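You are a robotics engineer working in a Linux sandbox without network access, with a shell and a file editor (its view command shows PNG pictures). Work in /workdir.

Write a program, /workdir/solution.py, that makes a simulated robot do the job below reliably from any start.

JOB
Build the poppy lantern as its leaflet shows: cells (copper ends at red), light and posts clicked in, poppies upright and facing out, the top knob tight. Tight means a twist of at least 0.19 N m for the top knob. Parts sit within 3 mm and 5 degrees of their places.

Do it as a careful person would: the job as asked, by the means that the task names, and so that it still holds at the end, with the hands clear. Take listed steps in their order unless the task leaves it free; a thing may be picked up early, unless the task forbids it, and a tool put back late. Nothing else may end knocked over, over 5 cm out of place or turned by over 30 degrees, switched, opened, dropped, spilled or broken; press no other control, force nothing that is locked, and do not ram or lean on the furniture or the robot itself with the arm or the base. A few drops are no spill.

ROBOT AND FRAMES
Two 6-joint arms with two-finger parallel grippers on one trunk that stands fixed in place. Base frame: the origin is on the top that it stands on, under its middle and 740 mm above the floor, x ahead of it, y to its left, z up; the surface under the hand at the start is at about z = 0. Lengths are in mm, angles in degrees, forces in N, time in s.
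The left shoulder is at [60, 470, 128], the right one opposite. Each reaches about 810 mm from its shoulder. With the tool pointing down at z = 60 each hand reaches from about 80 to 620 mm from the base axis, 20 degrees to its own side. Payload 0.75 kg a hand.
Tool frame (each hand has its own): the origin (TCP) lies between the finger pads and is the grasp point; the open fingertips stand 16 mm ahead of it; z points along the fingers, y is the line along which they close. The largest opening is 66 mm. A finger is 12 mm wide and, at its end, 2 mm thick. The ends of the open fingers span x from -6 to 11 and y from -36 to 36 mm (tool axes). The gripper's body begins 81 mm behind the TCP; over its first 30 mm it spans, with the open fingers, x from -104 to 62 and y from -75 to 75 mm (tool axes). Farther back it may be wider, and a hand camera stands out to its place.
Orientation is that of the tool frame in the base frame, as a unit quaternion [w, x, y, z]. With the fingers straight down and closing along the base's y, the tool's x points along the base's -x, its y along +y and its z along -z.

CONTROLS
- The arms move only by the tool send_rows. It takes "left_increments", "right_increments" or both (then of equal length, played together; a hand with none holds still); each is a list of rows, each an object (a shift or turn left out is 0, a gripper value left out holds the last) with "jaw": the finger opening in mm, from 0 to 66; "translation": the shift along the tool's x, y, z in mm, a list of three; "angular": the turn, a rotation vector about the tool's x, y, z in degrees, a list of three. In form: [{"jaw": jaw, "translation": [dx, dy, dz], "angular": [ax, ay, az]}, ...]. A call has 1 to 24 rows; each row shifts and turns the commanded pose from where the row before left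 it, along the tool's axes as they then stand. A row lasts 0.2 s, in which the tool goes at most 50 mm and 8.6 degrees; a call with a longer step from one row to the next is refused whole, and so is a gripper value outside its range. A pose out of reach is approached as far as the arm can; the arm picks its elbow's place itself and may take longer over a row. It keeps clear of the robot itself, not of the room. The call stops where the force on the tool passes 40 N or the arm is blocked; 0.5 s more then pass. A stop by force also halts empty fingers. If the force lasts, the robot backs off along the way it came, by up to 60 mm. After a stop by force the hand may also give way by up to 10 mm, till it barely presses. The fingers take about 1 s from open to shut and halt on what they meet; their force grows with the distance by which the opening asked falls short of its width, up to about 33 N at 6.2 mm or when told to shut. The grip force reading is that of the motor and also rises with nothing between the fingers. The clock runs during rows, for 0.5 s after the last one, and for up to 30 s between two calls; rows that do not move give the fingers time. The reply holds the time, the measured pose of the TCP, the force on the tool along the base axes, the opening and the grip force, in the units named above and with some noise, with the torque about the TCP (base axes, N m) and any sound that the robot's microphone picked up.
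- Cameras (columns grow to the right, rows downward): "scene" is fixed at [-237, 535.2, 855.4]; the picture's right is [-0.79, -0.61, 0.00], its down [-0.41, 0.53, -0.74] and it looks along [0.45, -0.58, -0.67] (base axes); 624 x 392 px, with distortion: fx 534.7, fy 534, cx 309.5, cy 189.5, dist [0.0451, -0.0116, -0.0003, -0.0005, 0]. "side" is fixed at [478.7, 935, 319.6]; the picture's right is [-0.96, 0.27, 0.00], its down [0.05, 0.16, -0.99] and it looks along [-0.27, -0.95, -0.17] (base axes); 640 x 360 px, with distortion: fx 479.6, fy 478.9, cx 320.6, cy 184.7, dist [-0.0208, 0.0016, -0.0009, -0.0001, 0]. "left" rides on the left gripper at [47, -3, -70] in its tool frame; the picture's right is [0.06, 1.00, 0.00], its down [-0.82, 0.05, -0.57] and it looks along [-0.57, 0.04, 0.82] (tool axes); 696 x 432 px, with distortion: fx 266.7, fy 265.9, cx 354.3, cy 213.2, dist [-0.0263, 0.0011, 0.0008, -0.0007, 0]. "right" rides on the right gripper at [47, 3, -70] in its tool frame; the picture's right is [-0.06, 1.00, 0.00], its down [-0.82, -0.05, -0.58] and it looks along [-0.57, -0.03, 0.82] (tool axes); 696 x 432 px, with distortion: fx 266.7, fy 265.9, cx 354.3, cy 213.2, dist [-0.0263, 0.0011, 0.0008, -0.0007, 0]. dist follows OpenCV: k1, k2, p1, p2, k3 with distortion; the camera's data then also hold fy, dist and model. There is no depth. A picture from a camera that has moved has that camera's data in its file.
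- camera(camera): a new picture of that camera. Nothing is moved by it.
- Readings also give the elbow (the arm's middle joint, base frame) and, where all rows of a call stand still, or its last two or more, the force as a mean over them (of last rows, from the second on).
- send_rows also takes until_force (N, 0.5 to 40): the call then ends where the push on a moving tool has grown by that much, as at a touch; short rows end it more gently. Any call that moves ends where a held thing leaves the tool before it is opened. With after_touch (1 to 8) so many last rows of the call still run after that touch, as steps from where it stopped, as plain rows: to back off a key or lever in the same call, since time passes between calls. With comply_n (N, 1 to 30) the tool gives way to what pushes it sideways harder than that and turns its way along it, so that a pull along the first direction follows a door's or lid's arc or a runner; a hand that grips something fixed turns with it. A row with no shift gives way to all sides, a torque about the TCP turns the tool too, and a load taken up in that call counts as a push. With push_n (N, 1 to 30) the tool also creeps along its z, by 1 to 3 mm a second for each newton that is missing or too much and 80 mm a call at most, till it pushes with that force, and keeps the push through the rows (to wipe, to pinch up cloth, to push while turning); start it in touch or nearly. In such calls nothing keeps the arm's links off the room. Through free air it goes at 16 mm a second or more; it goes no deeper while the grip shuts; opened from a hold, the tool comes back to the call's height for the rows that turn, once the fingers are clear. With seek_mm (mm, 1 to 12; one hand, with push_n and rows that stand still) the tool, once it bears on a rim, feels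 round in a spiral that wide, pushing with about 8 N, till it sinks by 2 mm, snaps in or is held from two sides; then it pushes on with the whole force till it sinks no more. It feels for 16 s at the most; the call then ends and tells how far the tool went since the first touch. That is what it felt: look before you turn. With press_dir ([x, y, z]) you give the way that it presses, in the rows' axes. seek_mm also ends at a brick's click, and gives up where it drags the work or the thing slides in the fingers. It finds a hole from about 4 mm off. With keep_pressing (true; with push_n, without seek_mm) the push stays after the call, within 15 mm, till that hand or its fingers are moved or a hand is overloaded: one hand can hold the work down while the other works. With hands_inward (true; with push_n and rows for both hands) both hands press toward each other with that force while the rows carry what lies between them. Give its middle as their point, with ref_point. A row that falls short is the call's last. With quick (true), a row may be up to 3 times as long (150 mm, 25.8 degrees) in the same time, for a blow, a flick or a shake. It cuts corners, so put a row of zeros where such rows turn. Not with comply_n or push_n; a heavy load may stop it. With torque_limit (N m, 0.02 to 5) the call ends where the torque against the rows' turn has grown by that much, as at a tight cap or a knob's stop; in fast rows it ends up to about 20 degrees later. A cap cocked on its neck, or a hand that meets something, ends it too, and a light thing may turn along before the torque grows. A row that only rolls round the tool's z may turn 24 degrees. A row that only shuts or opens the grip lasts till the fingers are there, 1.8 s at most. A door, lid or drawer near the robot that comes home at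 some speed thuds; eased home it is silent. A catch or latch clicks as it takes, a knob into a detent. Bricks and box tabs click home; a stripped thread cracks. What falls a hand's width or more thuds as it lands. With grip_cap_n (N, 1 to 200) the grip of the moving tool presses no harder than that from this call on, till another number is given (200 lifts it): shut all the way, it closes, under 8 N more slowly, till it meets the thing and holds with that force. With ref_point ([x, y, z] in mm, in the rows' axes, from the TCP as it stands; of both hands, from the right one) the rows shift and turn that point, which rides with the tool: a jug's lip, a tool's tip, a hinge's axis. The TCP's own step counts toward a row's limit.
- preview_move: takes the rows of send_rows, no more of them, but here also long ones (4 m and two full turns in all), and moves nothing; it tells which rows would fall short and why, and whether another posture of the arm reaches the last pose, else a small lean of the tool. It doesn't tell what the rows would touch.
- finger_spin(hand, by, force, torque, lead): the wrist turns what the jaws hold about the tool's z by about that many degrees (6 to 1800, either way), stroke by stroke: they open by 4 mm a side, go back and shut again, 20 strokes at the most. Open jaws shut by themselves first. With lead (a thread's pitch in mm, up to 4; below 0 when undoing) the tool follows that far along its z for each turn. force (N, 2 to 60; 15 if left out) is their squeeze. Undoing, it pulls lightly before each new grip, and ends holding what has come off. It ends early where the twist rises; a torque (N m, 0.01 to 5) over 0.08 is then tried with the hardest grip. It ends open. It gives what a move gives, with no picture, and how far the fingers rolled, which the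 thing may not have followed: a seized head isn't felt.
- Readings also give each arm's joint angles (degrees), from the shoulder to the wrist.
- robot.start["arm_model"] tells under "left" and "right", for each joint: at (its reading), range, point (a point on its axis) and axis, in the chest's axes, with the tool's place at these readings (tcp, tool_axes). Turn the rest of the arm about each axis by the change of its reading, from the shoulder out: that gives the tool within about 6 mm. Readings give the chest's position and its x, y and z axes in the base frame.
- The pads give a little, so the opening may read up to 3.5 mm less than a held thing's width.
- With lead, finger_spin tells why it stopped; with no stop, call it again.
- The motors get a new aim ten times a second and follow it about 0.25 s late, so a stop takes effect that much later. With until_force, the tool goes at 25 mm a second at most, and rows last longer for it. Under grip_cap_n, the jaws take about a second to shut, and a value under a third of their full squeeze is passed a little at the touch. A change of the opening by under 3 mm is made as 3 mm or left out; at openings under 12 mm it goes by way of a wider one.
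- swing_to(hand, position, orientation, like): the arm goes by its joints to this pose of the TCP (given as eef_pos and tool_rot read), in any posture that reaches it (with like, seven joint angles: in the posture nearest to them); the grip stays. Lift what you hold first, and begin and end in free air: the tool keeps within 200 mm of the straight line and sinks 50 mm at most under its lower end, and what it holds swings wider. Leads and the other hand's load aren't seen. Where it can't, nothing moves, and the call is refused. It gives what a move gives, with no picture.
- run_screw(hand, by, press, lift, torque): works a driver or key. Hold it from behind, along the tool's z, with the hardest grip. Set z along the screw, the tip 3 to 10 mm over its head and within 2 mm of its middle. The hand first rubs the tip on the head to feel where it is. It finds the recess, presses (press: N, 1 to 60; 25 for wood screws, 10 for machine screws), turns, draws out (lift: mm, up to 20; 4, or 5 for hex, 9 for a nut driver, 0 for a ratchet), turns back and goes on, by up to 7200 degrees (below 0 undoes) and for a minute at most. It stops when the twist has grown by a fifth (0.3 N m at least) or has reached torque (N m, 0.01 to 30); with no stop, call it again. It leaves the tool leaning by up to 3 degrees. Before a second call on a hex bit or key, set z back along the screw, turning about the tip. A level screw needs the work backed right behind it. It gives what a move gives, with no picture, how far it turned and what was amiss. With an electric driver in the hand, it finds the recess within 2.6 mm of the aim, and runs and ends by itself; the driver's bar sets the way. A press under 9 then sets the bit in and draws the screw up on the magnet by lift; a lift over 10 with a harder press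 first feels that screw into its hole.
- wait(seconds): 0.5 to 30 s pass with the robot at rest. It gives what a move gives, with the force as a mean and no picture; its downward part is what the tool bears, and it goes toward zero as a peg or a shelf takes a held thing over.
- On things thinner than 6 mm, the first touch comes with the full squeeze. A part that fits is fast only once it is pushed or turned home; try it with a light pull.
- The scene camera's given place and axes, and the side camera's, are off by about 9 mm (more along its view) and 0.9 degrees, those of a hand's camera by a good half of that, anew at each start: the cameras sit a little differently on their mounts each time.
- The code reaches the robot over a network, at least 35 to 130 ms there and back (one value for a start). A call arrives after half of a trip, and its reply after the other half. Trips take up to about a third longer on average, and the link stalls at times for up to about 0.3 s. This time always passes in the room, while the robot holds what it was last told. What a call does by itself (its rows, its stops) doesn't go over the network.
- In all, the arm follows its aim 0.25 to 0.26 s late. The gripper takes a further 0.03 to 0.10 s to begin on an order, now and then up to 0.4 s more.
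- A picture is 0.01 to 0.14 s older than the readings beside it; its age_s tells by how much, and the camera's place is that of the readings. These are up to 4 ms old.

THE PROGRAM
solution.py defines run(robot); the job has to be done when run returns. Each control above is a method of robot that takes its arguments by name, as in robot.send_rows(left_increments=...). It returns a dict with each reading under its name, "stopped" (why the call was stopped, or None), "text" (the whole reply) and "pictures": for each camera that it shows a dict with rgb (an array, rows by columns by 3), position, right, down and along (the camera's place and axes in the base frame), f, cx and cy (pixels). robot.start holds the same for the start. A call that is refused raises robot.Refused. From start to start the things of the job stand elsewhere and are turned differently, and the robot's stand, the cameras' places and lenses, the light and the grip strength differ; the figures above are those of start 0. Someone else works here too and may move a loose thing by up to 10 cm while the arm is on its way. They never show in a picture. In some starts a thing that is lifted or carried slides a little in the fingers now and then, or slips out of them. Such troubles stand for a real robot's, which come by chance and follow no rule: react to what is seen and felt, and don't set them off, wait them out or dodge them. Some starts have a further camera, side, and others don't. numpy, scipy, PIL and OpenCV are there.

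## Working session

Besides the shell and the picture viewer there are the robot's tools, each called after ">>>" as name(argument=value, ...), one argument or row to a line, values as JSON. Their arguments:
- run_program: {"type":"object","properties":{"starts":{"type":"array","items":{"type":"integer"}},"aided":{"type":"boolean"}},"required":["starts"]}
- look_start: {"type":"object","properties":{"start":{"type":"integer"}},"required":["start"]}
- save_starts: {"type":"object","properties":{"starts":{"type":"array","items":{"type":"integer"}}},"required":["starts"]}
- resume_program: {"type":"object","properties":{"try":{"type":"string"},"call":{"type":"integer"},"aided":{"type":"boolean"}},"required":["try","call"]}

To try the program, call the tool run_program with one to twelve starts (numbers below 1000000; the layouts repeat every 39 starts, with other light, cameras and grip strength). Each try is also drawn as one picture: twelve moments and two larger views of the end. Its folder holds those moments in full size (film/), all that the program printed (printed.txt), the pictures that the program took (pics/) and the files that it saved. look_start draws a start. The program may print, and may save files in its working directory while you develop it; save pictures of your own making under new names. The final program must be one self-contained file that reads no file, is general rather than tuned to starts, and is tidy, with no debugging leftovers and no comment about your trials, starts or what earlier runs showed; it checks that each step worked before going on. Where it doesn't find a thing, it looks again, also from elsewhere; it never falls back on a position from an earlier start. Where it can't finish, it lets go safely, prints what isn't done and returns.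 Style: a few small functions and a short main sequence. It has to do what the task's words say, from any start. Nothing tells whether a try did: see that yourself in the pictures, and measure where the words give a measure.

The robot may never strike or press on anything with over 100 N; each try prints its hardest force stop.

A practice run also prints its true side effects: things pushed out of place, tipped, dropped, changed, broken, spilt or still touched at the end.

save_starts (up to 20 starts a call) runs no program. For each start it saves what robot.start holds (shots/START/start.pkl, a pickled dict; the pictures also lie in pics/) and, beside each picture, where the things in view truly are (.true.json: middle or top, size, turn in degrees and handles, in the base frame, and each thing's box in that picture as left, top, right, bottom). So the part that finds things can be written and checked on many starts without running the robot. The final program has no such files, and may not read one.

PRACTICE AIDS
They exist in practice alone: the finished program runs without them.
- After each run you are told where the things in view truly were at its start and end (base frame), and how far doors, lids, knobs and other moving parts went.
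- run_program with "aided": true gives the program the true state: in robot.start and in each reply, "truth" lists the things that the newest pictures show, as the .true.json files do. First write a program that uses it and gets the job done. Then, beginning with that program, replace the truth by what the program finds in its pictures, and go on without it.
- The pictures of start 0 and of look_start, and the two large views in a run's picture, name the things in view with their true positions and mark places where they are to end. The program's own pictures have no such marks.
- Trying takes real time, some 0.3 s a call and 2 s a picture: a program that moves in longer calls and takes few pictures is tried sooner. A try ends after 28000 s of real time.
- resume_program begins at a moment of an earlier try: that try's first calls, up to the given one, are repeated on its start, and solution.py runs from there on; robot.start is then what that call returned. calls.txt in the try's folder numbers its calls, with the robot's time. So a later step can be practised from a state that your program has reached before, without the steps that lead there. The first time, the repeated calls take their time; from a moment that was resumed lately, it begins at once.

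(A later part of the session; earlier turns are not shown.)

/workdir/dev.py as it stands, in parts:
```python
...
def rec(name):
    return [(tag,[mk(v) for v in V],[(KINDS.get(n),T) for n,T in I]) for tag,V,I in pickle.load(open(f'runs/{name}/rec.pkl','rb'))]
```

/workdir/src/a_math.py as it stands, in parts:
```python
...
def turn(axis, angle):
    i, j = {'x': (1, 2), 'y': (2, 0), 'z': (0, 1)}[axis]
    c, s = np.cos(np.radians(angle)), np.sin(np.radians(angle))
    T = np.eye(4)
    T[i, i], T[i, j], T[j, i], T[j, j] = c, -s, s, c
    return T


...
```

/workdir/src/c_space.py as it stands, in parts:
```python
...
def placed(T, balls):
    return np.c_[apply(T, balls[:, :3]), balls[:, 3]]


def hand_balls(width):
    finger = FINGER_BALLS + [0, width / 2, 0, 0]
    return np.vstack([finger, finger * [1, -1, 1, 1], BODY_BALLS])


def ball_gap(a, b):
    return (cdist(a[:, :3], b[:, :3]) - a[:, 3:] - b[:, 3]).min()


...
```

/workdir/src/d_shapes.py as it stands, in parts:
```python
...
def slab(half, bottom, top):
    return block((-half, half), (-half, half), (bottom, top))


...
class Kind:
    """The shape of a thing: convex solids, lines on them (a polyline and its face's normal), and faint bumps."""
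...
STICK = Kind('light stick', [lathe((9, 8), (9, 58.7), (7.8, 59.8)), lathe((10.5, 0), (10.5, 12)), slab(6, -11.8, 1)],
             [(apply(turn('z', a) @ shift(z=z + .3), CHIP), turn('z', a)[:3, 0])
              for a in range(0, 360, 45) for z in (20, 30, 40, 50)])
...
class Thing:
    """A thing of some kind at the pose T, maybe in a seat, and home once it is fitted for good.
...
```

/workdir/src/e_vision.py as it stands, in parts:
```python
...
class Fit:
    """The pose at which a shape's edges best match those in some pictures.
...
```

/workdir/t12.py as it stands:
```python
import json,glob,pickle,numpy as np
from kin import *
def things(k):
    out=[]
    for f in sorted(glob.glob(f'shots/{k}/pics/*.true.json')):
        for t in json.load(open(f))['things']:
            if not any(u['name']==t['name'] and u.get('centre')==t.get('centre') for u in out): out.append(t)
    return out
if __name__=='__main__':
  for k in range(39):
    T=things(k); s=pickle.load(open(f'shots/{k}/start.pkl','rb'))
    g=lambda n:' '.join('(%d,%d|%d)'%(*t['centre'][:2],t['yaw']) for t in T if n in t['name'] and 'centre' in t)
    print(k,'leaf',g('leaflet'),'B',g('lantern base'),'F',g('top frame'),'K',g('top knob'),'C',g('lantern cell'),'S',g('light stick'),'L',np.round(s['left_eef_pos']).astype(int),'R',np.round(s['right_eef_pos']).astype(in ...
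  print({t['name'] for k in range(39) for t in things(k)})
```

View /workdir/v/a.png

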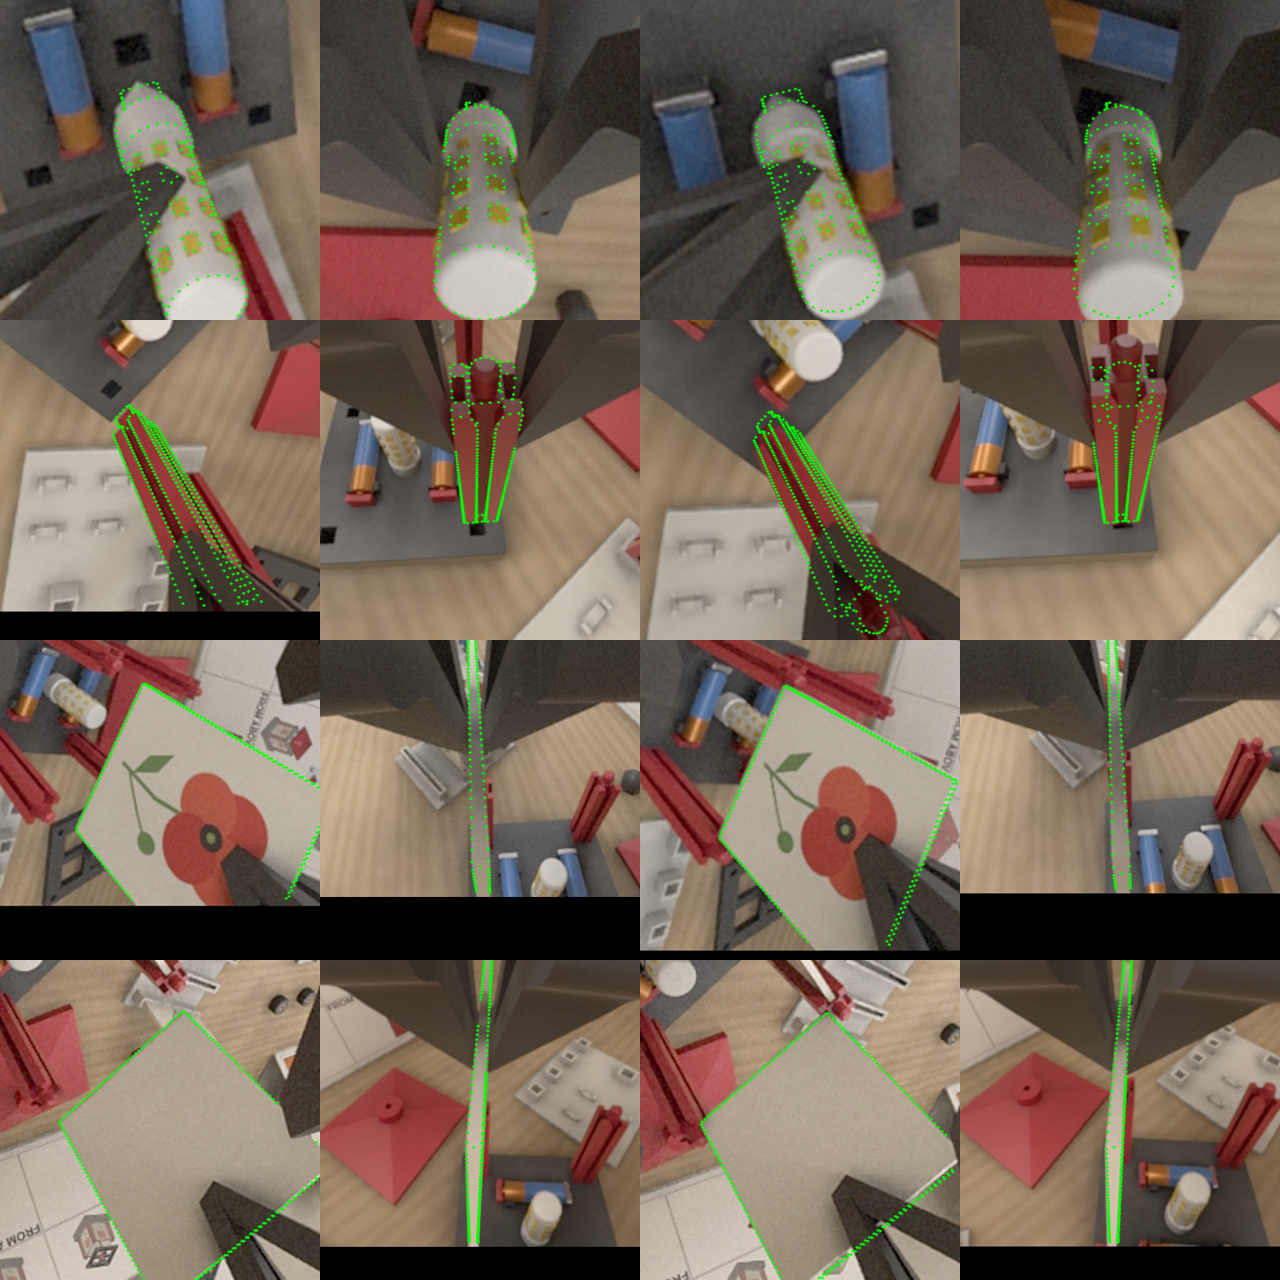

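```bash
cd /workdir; grep -A14 "Setback: the light stick is not" runs/025_start7/printed.txt | grep "find\|Setback" | cut -c1-100; grep "find light" runs/025_start7/printed.txt | cut -c1-70 | tr '\n' ';'; cat > t60.py <<'E'
from dev import *
FOOT=Kind('foot',[slab(6,-11.8,0)],step=1)
BODY=Kind('b',STICK.solids[:2])
for run in sys.argv[1:]:
    R=rec(run); out=[]; gaps=[]
    for tag,V,I in R:
        if tag=='blocked':
            gaps.append('%s %.0f'%(I[0][0].name[:4],ball_gap(*(placed(v.tool,hand_balls(v.width)) for v in V))))
        if tag in('pick','grip') and I[0][0] is STICK:
            T=I[0][1]; e=[]
            for v in V:
                bl=[Thing(BODY,T)]+[Thing(w.fingers,w.tool) for w in V if w is not v and tag=='grip']; v.load=[]
                a,b=(Fit(FOOT,T@turn('z',s),(.3,.3,.3,.1,.1,4),[v],bl,(2.5,2),.1) for s in(0,45))
                e.append('%.1f'%(a.merit-b.merit))
            out.append(tag[0]+','.join(e))
    print(run[2:],*out,'|',*gaps)
E
python t60.py 025_start2 025_start7 025_start9 025_start10 025_start13 024_start1 024_start4 024_start5 024_start13 019_start3 019_start4 019_start6 | cut -c1-260
```

```text
Setback: the light stick is not where it was.
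 find roof 0.99 0.7 [445.27 -109.55 0.01]
 find roof 0.61 0.4 [418.71 -109.5 -0.3 ]
 find roof 0.61 0.36 [445.23 -76.45 -0.6 ]
 find top frame 0.99 0.62 [414.27 -288.34 -0.24]
 find top frame 0.58 0.31 [370.11 -296.6 -0.27]
 find top frame 0.57 0.35 [405.58 -238.07 0.02]
 find knob 0.89 0.7 [445.41 5.19 -1.17]
 find knob 0.7 0.38 [376.51 -343.33 -0.11]
 find knob 0.7 0.33 [419.29 -332.59 0.04]
 find light stick 0.84 0.42 [85.31 -104.69 6.48]
 find light stick 0.78 0.62 [266.21 -395.16 10.05]; find light stick 0.84 0.42 [85.31 -104.69 6.48]; find light stick 0.97 0.64 [156.01 -95.66 10.82];5_start2 p1.4,1.0 g0.2 g1.5,0.3 |
5_start7 p0.0,1.8 g1.9 p-0.8,-0.4 g-1.2 g-1.7,-1.1 g-1.5,-1.4 g-1.3,-0.4 p0.6,1.1 g1.0 g1.7,0.5 | ligh 57 ligh 84 ligh 86 pane 61 pane 64
5_start9 p2.5,2.5 g2.6 g1.2,2.6 | post 45 post 40 post 69 pane -1
5_start10 p1.4,1.7 g2.4 p1.5,0.6 g0.0 g1.9,0.0 g1.7,0.0 | pane 36 pane 42
5_start13 p1.6,2.0 g2.0 g1.4,2.7 | pane -2
4_start1 p1.8,2.4 g2.6 p-0.0,-0.2 g0.0 g1.1,0.0 |
4_start4 p2.0,1.9 g0.0 g1.4,0.0 |
4_start5 p0.4,0.6 g0.0 g0.0,0.0 |
4_start13 p1.7,1.9 g2.4 g0.8,2.9 | pane 48 pane 115 pane 111
9_start3 p0.9,0.3 g1.1 g0.8,1.3 |
9_start4 p2.7,2.0 g0.0 g1.2,0.0 | pane 75 roof 10 roof 16 roof 38 roof 48 roof 46 roof 58 roof 56 roof 38 roof 32 roof 68 roof 46 roof 73 roof 103
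9_start6 p1.0,1.3 g1.4 g0.9,0.8 | pane 99 pane 75 pane 101 roof 45 roof 101 roof 54 roof 61 roof 62 roof 59 roof 49 roof 65
```

```bash
cd /workdir && ls && wc -l src/*.py && cat build.sh
```

```text
build.sh
dev.py
dims.py
dry.py
ed.py
fit.py
geo.py
kin.py
lay.py
mont.py
pics
plot.py
pr.sh
runs
shots
show.py
solution.py
src
src_bak019
src_bak024
start0
sv.py
t1.py
t10.py
t11.py
t12.py
t13.py
t14.py
t15.py
t16.py
t17.py
t18.py
t19.py
t2.py
t20.py
t21.py
t22.py
t23.py
t24.py
t25.py
t26.py
t27.py
t28.py
t29.py
t3.py
t30.py
t31.py
t32.py
t33.py
t34.py
t35.py
t36.py
t37.py
t38.py
t39.py
t4.py
t40.py
t41.py
t42.py
t43.py
t44.py
t45.py
t46.py
t47.py
t48.py
t49.py
t5.py
t50.py
t51.py
t52.py
t53.py
t54.py
t55.py
t56.py
t57.py
t58.py
t59.py
t6.py
t60.py
t7.py
t8.py
t9.py
v
xarm.py
xrun.py
zs.sh
   74 src/a_math.py
  185 src/b_arm.py
  111 src/c_space.py
  182 src/d_shapes.py
  170 src/e_vision.py
  159 src/f_find.py
   61 src/g_calibrate.py
  251 src/h_bench.py
  146 src/i_plan.py
  345 src/j_build.py
   58 src/x1.py
   48 src/x2.py
   50 src/x_dev.py
   65 src/y3.py
    1 src/y4.py
   22 src/y5.py
 1928 total
#!/bin/bash
# build.sh y3  => dev build with that main
cd /workdir; cat src/[a-w]_*.py src/x_dev.py src/$1.py > solution.py; python -c "import solution"
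```

```bash
cd /workdir && cat src/a_math.py src/b_arm.py src/c_space.py
```

```text
"""Builds the poppy lantern: cells, light stick, posts, panes, top frame, roof and knob.

Lengths are in mm, angles in degrees, poses are 4x4 matrices in the base frame.
"""
import copy
import functools
import itertools

import cv2
import numpy as np
from scipy import ndimage
from scipy.optimize import least_squares
from scipy.spatial import ConvexHull
from scipy.spatial.distance import cdist
from scipy.spatial.transform import Rotation

norm = np.linalg.norm


class Trouble(Exception):
    """A step did not work."""


# ---------------------------------------------------------------- poses

def shift(x=0., y=0., z=0.):
    T = np.eye(4)
    T[:3, 3] = x, y, z
    return T


def turn(axis, angle):
    i, j = {'x': (1, 2), 'y': (2, 0), 'z': (0, 1)}[axis]
    c, s = np.cos(np.radians(angle)), np.sin(np.radians(angle))
    T = np.eye(4)
    T[i, i], T[i, j], T[j, i], T[j, j] = c, -s, s, c
    return T


def pose(R, p):
    T = np.eye(4)
    T[:3, :3], T[:3, 3] = R, p
    return T


def inv(T):
    return pose(T[:3, :3].T, -T[:3, :3].T @ T[:3, 3])


def apply(T, points):
    return np.asarray(points, float) @ T[:3, :3].T + T[:3, 3]


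def twist(v):
    """The pose of a shift and a rotation vector."""
    return pose(cv2.Rodrigues(np.radians(v[3:]))[0], v[:3])


def untwist(T):
    return np.r_[T[:3, 3], Rotation.from_matrix(T[:3, :3]).as_rotvec(degrees=True)]


def wrap(angle, period=360):
    return (angle + period / 2) % period - period / 2


def heading(v):
    return np.degrees(np.arctan2(v[1], v[0]))


DOWN = turn('y', 180)
UP = np.array([0., 0., 1.])


# ---------------------------------------------------------------- arms

SHOULDER = {'left': np.array([60., 470., 128.]), 'right': np.array([60., -470., 128.])}
MOUNT = {'left': twist([47.4, -3.2, -69.7, -28.06, -26.4, 83.64]),
         'right': twist([47.3, 2.8, -69.2, -26.84, -28.53, 90.22])}
LOWEST = np.array([-165, -98, 22, -165, 15, -168])
HIGHEST = np.array([165, 66, 172, 165, 122, 168])
UPPER_ARM, FOREARM, HAND, OPEN = np.hypot(59.55, 300), 300, 200, 66
KINK = heading([300, 59.55])


def links(hand, q):
    """The frames of the upper arm, the forearm and the tool."""
    upper = shift(*SHOULDER[hand]) @ turn('z', q[0]) @ turn('y', q[1])
    fore = upper @ shift(59.55, 0, 300) @ turn('y', q[2]) @ turn('z', q[3])
    return upper, fore, fore @ shift(z=FOREARM) @ turn('y', q[4]) @ shift(z=HAND) @ turn('z', q[5])


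def forward(hand, q):
    return links(hand, q)[2]


def inverse(hand, T):
    """The joint angles for a tool pose, elbow up and wrist bent down; stretched if it is out of reach."""
    w = T[:3, 3] - HAND * T[:3, 2] - SHOULDER[hand]
    c = np.clip((w @ w - UPPER_ARM ** 2 - FOREARM ** 2) / (2 * UPPER_ARM * FOREARM), -1, 1)
    s = np.sqrt(1 - c * c)
    waist, elbow = heading(w), heading([c, s]) + KINK
    shoulder = heading([w[2], norm(w[:2])]) - heading([UPPER_ARM + FOREARM * c, FOREARM * s]) - KINK
    M = (turn('y', -shoulder - elbow) @ turn('z', -waist) @ T)[:3, :3]
    wrist = heading(M[:2, 2]), heading([M[2, 2], norm(M[:2, 2])]), heading([-M[2, 0], M[2, 1]])
    return np.array([waist, shoulder, elbow, *wrist])


def in_range(q):
    return (LOWEST < q).all() and (q < HIGHEST).all()


def sag(q):
    """How far the soft joints hang below their aim."""
    reach = 300 * np.sin(np.radians(q[1] + q[2])) + UPPER_ARM * np.sin(np.radians(q[1] + KINK))
    return np.array([0, .0022 * reach, .5, 0, 0, 0])


PLAY = np.array([.3, 1.3, .8, .6, .7, .5])     # a free joint rests at most this far from its aim
LAG = np.array([.15, .8, .25, .15, -.05, .2])  # how far it trails at the end of a run-up
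RUN_UP = np.array([.8, 2.6, 0, 1.4, 0, 1.4])
FRICTION = np.array([0, 1.3, .5, 0, .4, 0])    # how much more it trails once it has turned back


class Arm:
    """One arm with its camera. Joint angles q are true ones: readings plus calibrated offsets."""

    def __init__(self, robot, hand):
        self.robot, self.hand = robot, hand
        self.offsets, self.mount, self.view, self.wood = np.zeros(6), MOUNT[hand], None, None
        self.load, self.lead, self.clicked, self.adrift = None, LAG, False, True
        self.note(robot.start)
        self.aim = self.reading - sag(self.reading)

    def note(self, reply):
        w, x, y, z = reply[self.hand + '_tool_rot']
        R = Rotation.from_quat([x, y, z, w]).as_matrix()
        self.reading = inverse(self.hand, pose(R, reply[self.hand + '_eef_pos']))
        self.width, self.reply = reply[self.hand + '_width'], reply
        self.support, self.torque = reply[self.hand + '_wrist_force'][2], reply[self.hand + '_torque'][2]
        self.clicked |= any(sound in reply.get('heard', '') for sound in ('snap', 'click'))

    @property
    def q(self):
        return self.reading + self.offsets

    @property
    def T(self):
        return forward(self.hand, self.q)

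    def solve(self, T):
        """Joint angles for T, or None if they are out of range."""
        q = inverse(self.hand, T)
        return q if in_range(q) else None

    def play(self, rows, **options):
        """Sends rows. After a press, a stop or a row that fell short, the robot's aim is no longer known."""
        self.note(self.robot.send_rows(**{self.hand + '_increments': rows}, **options))
        failed = self.reply['stopped'] or 'short by' in self.reply['text']
        if failed or options:
            self.aim, self.adrift = self.reading - sag(self.reading), True
        if failed and not options:
            raise Trouble(f'the {self.hand} arm could not follow')

    def send(self, path, jaw=None, **options):
        """Aims at these joint angles, one row each."""
        for first in range(0, len(path), 24):
            rows = []
            for q in path[first:first + 24]:
                T = forward(self.hand, self.aim)
                step = untwist(inv(T) @ forward(self.hand, q - self.offsets - sag(q)))
                step = np.r_[step[:3].round(1), step[3:].round(2)]
                rows.append({'translation': step[:3].tolist(), 'angular': step[3:].tolist()})
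                self.aim = inverse(self.hand, T @ twist(step))
            if jaw is not None:
                rows[0]['jaw'] = float(np.clip(jaw, 0, OPEN))
            self.play(rows, **options)

    @property
    def goal(self):
        """The joint angles that the present aim stands for."""
        return self.aim + self.offsets + sag(self.reading)

    def glide(self, way, speed=30):
        """Follows joint waypoints with a soft start and stop, at about speed mm a row."""
        way = np.array([self.goal, *way])
        dense = np.vstack([np.linspace(a, b, 6)[:-1] for a, b in zip(way, way[1:])] + [way[-1]])
        tools = [forward(self.hand, q) for q in dense]
        steps = [untwist(inv(a) @ b) for a, b in zip(tools, tools[1:])]
        cost = np.cumsum([0] + [max(norm(s[:3]), 5 * norm(s[3:]), 1e-6) for s in steps]) / speed
        rows = int(cost[-1]) + 3
        pace = np.minimum(1, np.minimum(np.arange(1, rows + 1), np.arange(rows, 0, -1)) / 3)
        at = np.cumsum(pace) / pace.sum() * cost[-1]
        self.send(np.stack([np.interp(at, cost, joint) for joint in dense.T], 1))

    def settle(self, T, tip, tolerance):
        """Comes down to T, again and again in the same way, till the point tip is that near its place."""
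        q = inverse(self.hand, T)
        back, self.lead = inverse(self.hand, shift(z=10) @ T) - q - RUN_UP, LAG.copy()
        self.glide([q + self.lead + back], 15)
        for attempt in range(12):
            self.send([q + self.lead + f * back for f in (1, 1, .8, .6, .42, .27, .15, .06, 0)])
            miss = apply(T, tip) - apply(self.T, tip)
            log('   settle', miss, q - self.q)  #dev
            if norm(miss * (1, 1, .3)) < tolerance * (1 + .12 * attempt):
                break
            if norm(miss) > 15:
                raise Trouble(f'something holds the {self.hand} arm back')
            self.lead += (q - self.q) / (1.5 + attempt)

    def height(self, T):
        return self.T[2, 3] - T[2, 3]

    def plumb(self, T, height, speed=4):
        """Goes straight down or up to that height over T, leading the joints by their friction."""
        start = forward(self.hand, self.goal - self.lead)[2, 3] - T[2, 3]
        way = np.array([inverse(self.hand, shift(z=z) @ T) for z in np.linspace(start, height, 7)])
        rising = FRICTION * np.clip(way[-1] - way[0], -1, 1) if height > max(start, 5) else 0
        self.glide(way[1:] + self.lead + rising, speed)

    def rise(self, T, height):
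        self.plumb(T, height, 8)
        if self.adrift:
            self.resync()

    def feel(self, force):
        """Presses down, and feels round for the hole where the load bears on a rim."""
        self.send([self.goal] * 2, push_n=force, seek_mm=3, press_dir=(-self.T[2, :3]).round(4).tolist())
        self.lead = np.zeros(6)

    def roll(self, angle):
        """Turns the tool about its own axis."""
        count = int(np.ceil(abs(angle) / 22))
        step = round(angle / count, 2)
        self.aim[5] += count * step
        self.play([{'angular': [0, 0, step]}] * count)

    def jaw(self, width):
        self.send([self.goal] * (4 if width else 6), jaw=width)

    def resync(self):
        """Sets the aim afresh, after the robot has shifted it by itself."""
        rest, self.adrift = self.reading - sag(self.reading), False
        self.aim = np.clip(self.aim, rest - PLAY, rest + PLAY)
        T = forward(self.hand, self.aim)
        x, y, z, w = Rotation.from_matrix(T[:3, :3]).as_quat().tolist()
        self.note(self.robot.swing_to(hand=self.hand, position=T[:3, 3].tolist(), orientation=[w, x, y, z]))

    def look(self):
        self.view = View(self, self.robot.camera(camera=self.hand)['pictures'][self.hand])
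        return self.view

    def peek(self):
        """A picture with empty fingers opened out of the way."""
        if not self.load and self.width < OPEN - 3:
            self.jaw(OPEN)
        return self.look()


# ---------------------------------------------------------------- free space

def finger_balls():
    balls = []
    for z, count in (14, 5), (10, 5), (5, 4), (-2, 3), (-10, 3), (-20, 3), (-32, 3), (-46, 4), (-62, 3):
        back = min(15 - z, 56)
        r = 1.1 + .165 * back
        xs = np.linspace(-2 - .42 * back + r, 9.3 + .28 * back - r, count)
        balls += [(x, .095 * back + r, z, r) for x in xs]
    return np.array(balls)


FINGER_BALLS = finger_balls()
BODY_BALLS = np.array([(x, y, -90, 19) for x in (-9, 9) for y in np.linspace(-64, 64, 8)]
                      + [(52, 0, -82, 16), (35, 0, -88, 10), (0, 0, -122, 35), (-28, 0, -112, 24),
                         (0, 0, -160, 42), (0, 0, -200, 42)]
                      + [(x, y, z, 22) for x, z in ((-90, -114), (-68, -124), (-50, -130)) for y in (-9, 9)])
FOREARM_BALLS = np.array([(0, 0, z, r) for z, r in ((0, 40), (50, 28), (90, 26), (130, 26), (170, 28),
                                                    (205, 32), (240, 34))])
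UPPER_BALLS = np.array([(0, 0, z, 28) for z in range(60, 301, 48)])
PLINTH_BALLS = np.array([(0, 0, -75, 95), (0, 0, -10, 88)]
                        + [(80 * np.cos(a), 80 * np.sin(a), -128, 26) for a in np.arange(16) * np.pi / 8])
POLE_BALLS = np.array([(5, 0, 20, 55), (0, 0, 65, 42)] + [(-.2 * z + 15, 0, z, 34) for z in range(100, 560, 40)])


def placed(T, balls):
    return np.c_[apply(T, balls[:, :3]), balls[:, 3]]


def hand_balls(width):
    finger = FINGER_BALLS + [0, width / 2, 0, 0]
    return np.vstack([finger, finger * [1, -1, 1, 1], BODY_BALLS])


def ball_gap(a, b):
    return (cdist(a[:, :3], b[:, :3]) - a[:, 3:] - b[:, 3]).min()


class Space:
    """What one arm has to keep clear of: the table, the things on it and the robot itself."""

    def __init__(self, arm, things, other=None):
        self.arm = arm
        boxes = [(inv(t.T @ shift(*middle)), half) for t in things for middle, half in t.kind.boxes]
        self.turns = np.array([T[:3, :3] for T, _ in boxes]).reshape(-1, 3).T
        self.shifts = np.array([T[:3, 3] for T, _ in boxes]).ravel()
        self.halves = np.array([half for _, half in boxes]).ravel()
        self.balls = np.vstack([POLE_BALLS] + [PLINTH_BALLS + [*p, 0] for p in SHOULDER.values()])
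        if other:
            upper, fore, tool = links(other.hand, other.q)
            self.balls = np.vstack([self.balls, placed(upper, UPPER_BALLS), placed(fore, FOREARM_BALLS),
                                    placed(tool, self.body(other.width, other.load))])

    @staticmethod
    def body(width, load=None):
        """The hand and what it holds, in the tool frame."""
        return np.vstack([hand_balls(width)] + ([placed(load.grip, load.kind.balls)] if load else []))

    def gap(self, q, body):
        """The least distance from the arm with this hand to anything."""
        upper, fore, tool = links(self.arm.hand, q)
        hand, fore, upper = placed(tool, body), placed(fore, FOREARM_BALLS), placed(upper, UPPER_BALLS)
        balls = np.vstack([hand, fore, upper[3:]])
        own = ball_gap(hand, np.vstack([fore[:-1], upper])) + 14
        return min(self.clearance(balls), (balls[:, 2] - balls[:, 3]).min(), own)

    def clearance(self, balls):
        beyond = np.maximum(np.abs(balls[:, :3] @ self.turns + self.shifts) - self.halves, 0) ** 2
        boxes = np.sqrt(beyond.reshape(len(balls), -1, 3).sum(2).min(1, initial=1e6)) - balls[:, 3]
        return min(boxes.min(), ball_gap(balls, self.balls))

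    def room(self, T, body):
        q = self.arm.solve(T)
        return -1 if q is None else self.gap(q, body)

    def passes(self, a, b, body, margin):
        """Whether the joint move from a to b keeps the margin; near its ends their own gaps will do."""
        steps = int(np.abs(b - a) @ [9, 9, 8, 5, 5, 2] / 15) + 2
        first, last = self.gap(a, body), self.gap(b, body)
        for k in np.argsort(np.arange(steps) * .618 % 1):
            q = a + (b - a) * (k + .5) / steps
            need = min(margin, first - 1 + k, last - 1 + steps - 1 - k)
            if self.gap(q, body) < need:
                return False
        return True

    def raised(self, q, by):
        """q with the tool lifted, and drawn in as far as the reach demands."""
        T = forward(self.arm.hand, q)
        inward = (SHOULDER[self.arm.hand] - T[:3, 3]) * [1, 1, 0]
        lifted = (self.arm.solve(shift(*(f * inward + by * UP)) @ T) for f in (0, .05, .1, .2, .3))
        return next((p for p in lifted if p is not None), q)

    def route(self, goal, body, margin=20):
        """Joint waypoints from where the arm stands to the goal, or None."""
        start, rng = self.arm.q, np.random.default_rng(0)
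        lifts = [(0, 0), (60, 60), (120, 40), (40, 120), (120, 120), (200, 200)]
        for attempt in range(150):
            up, down = lifts[attempt % len(lifts)]
            way = [self.raised(start, up), self.raised(goal, down), goal] if up else [goal]
            if attempt >= len(lifts):
                via = (start + goal) / 2 + rng.normal([0, -15, -5, 0, 0, 0], [20, 15, 20, 25, 20, 40])
                if not in_range(via):
                    continue
                way.insert(len(way) // 2, via)
            if (all(self.gap(q, body) > margin for q in way[:-1])
                    and all(self.passes(a, b, body, margin) for a, b in zip([start] + way, way))):
                return way
        return None
```

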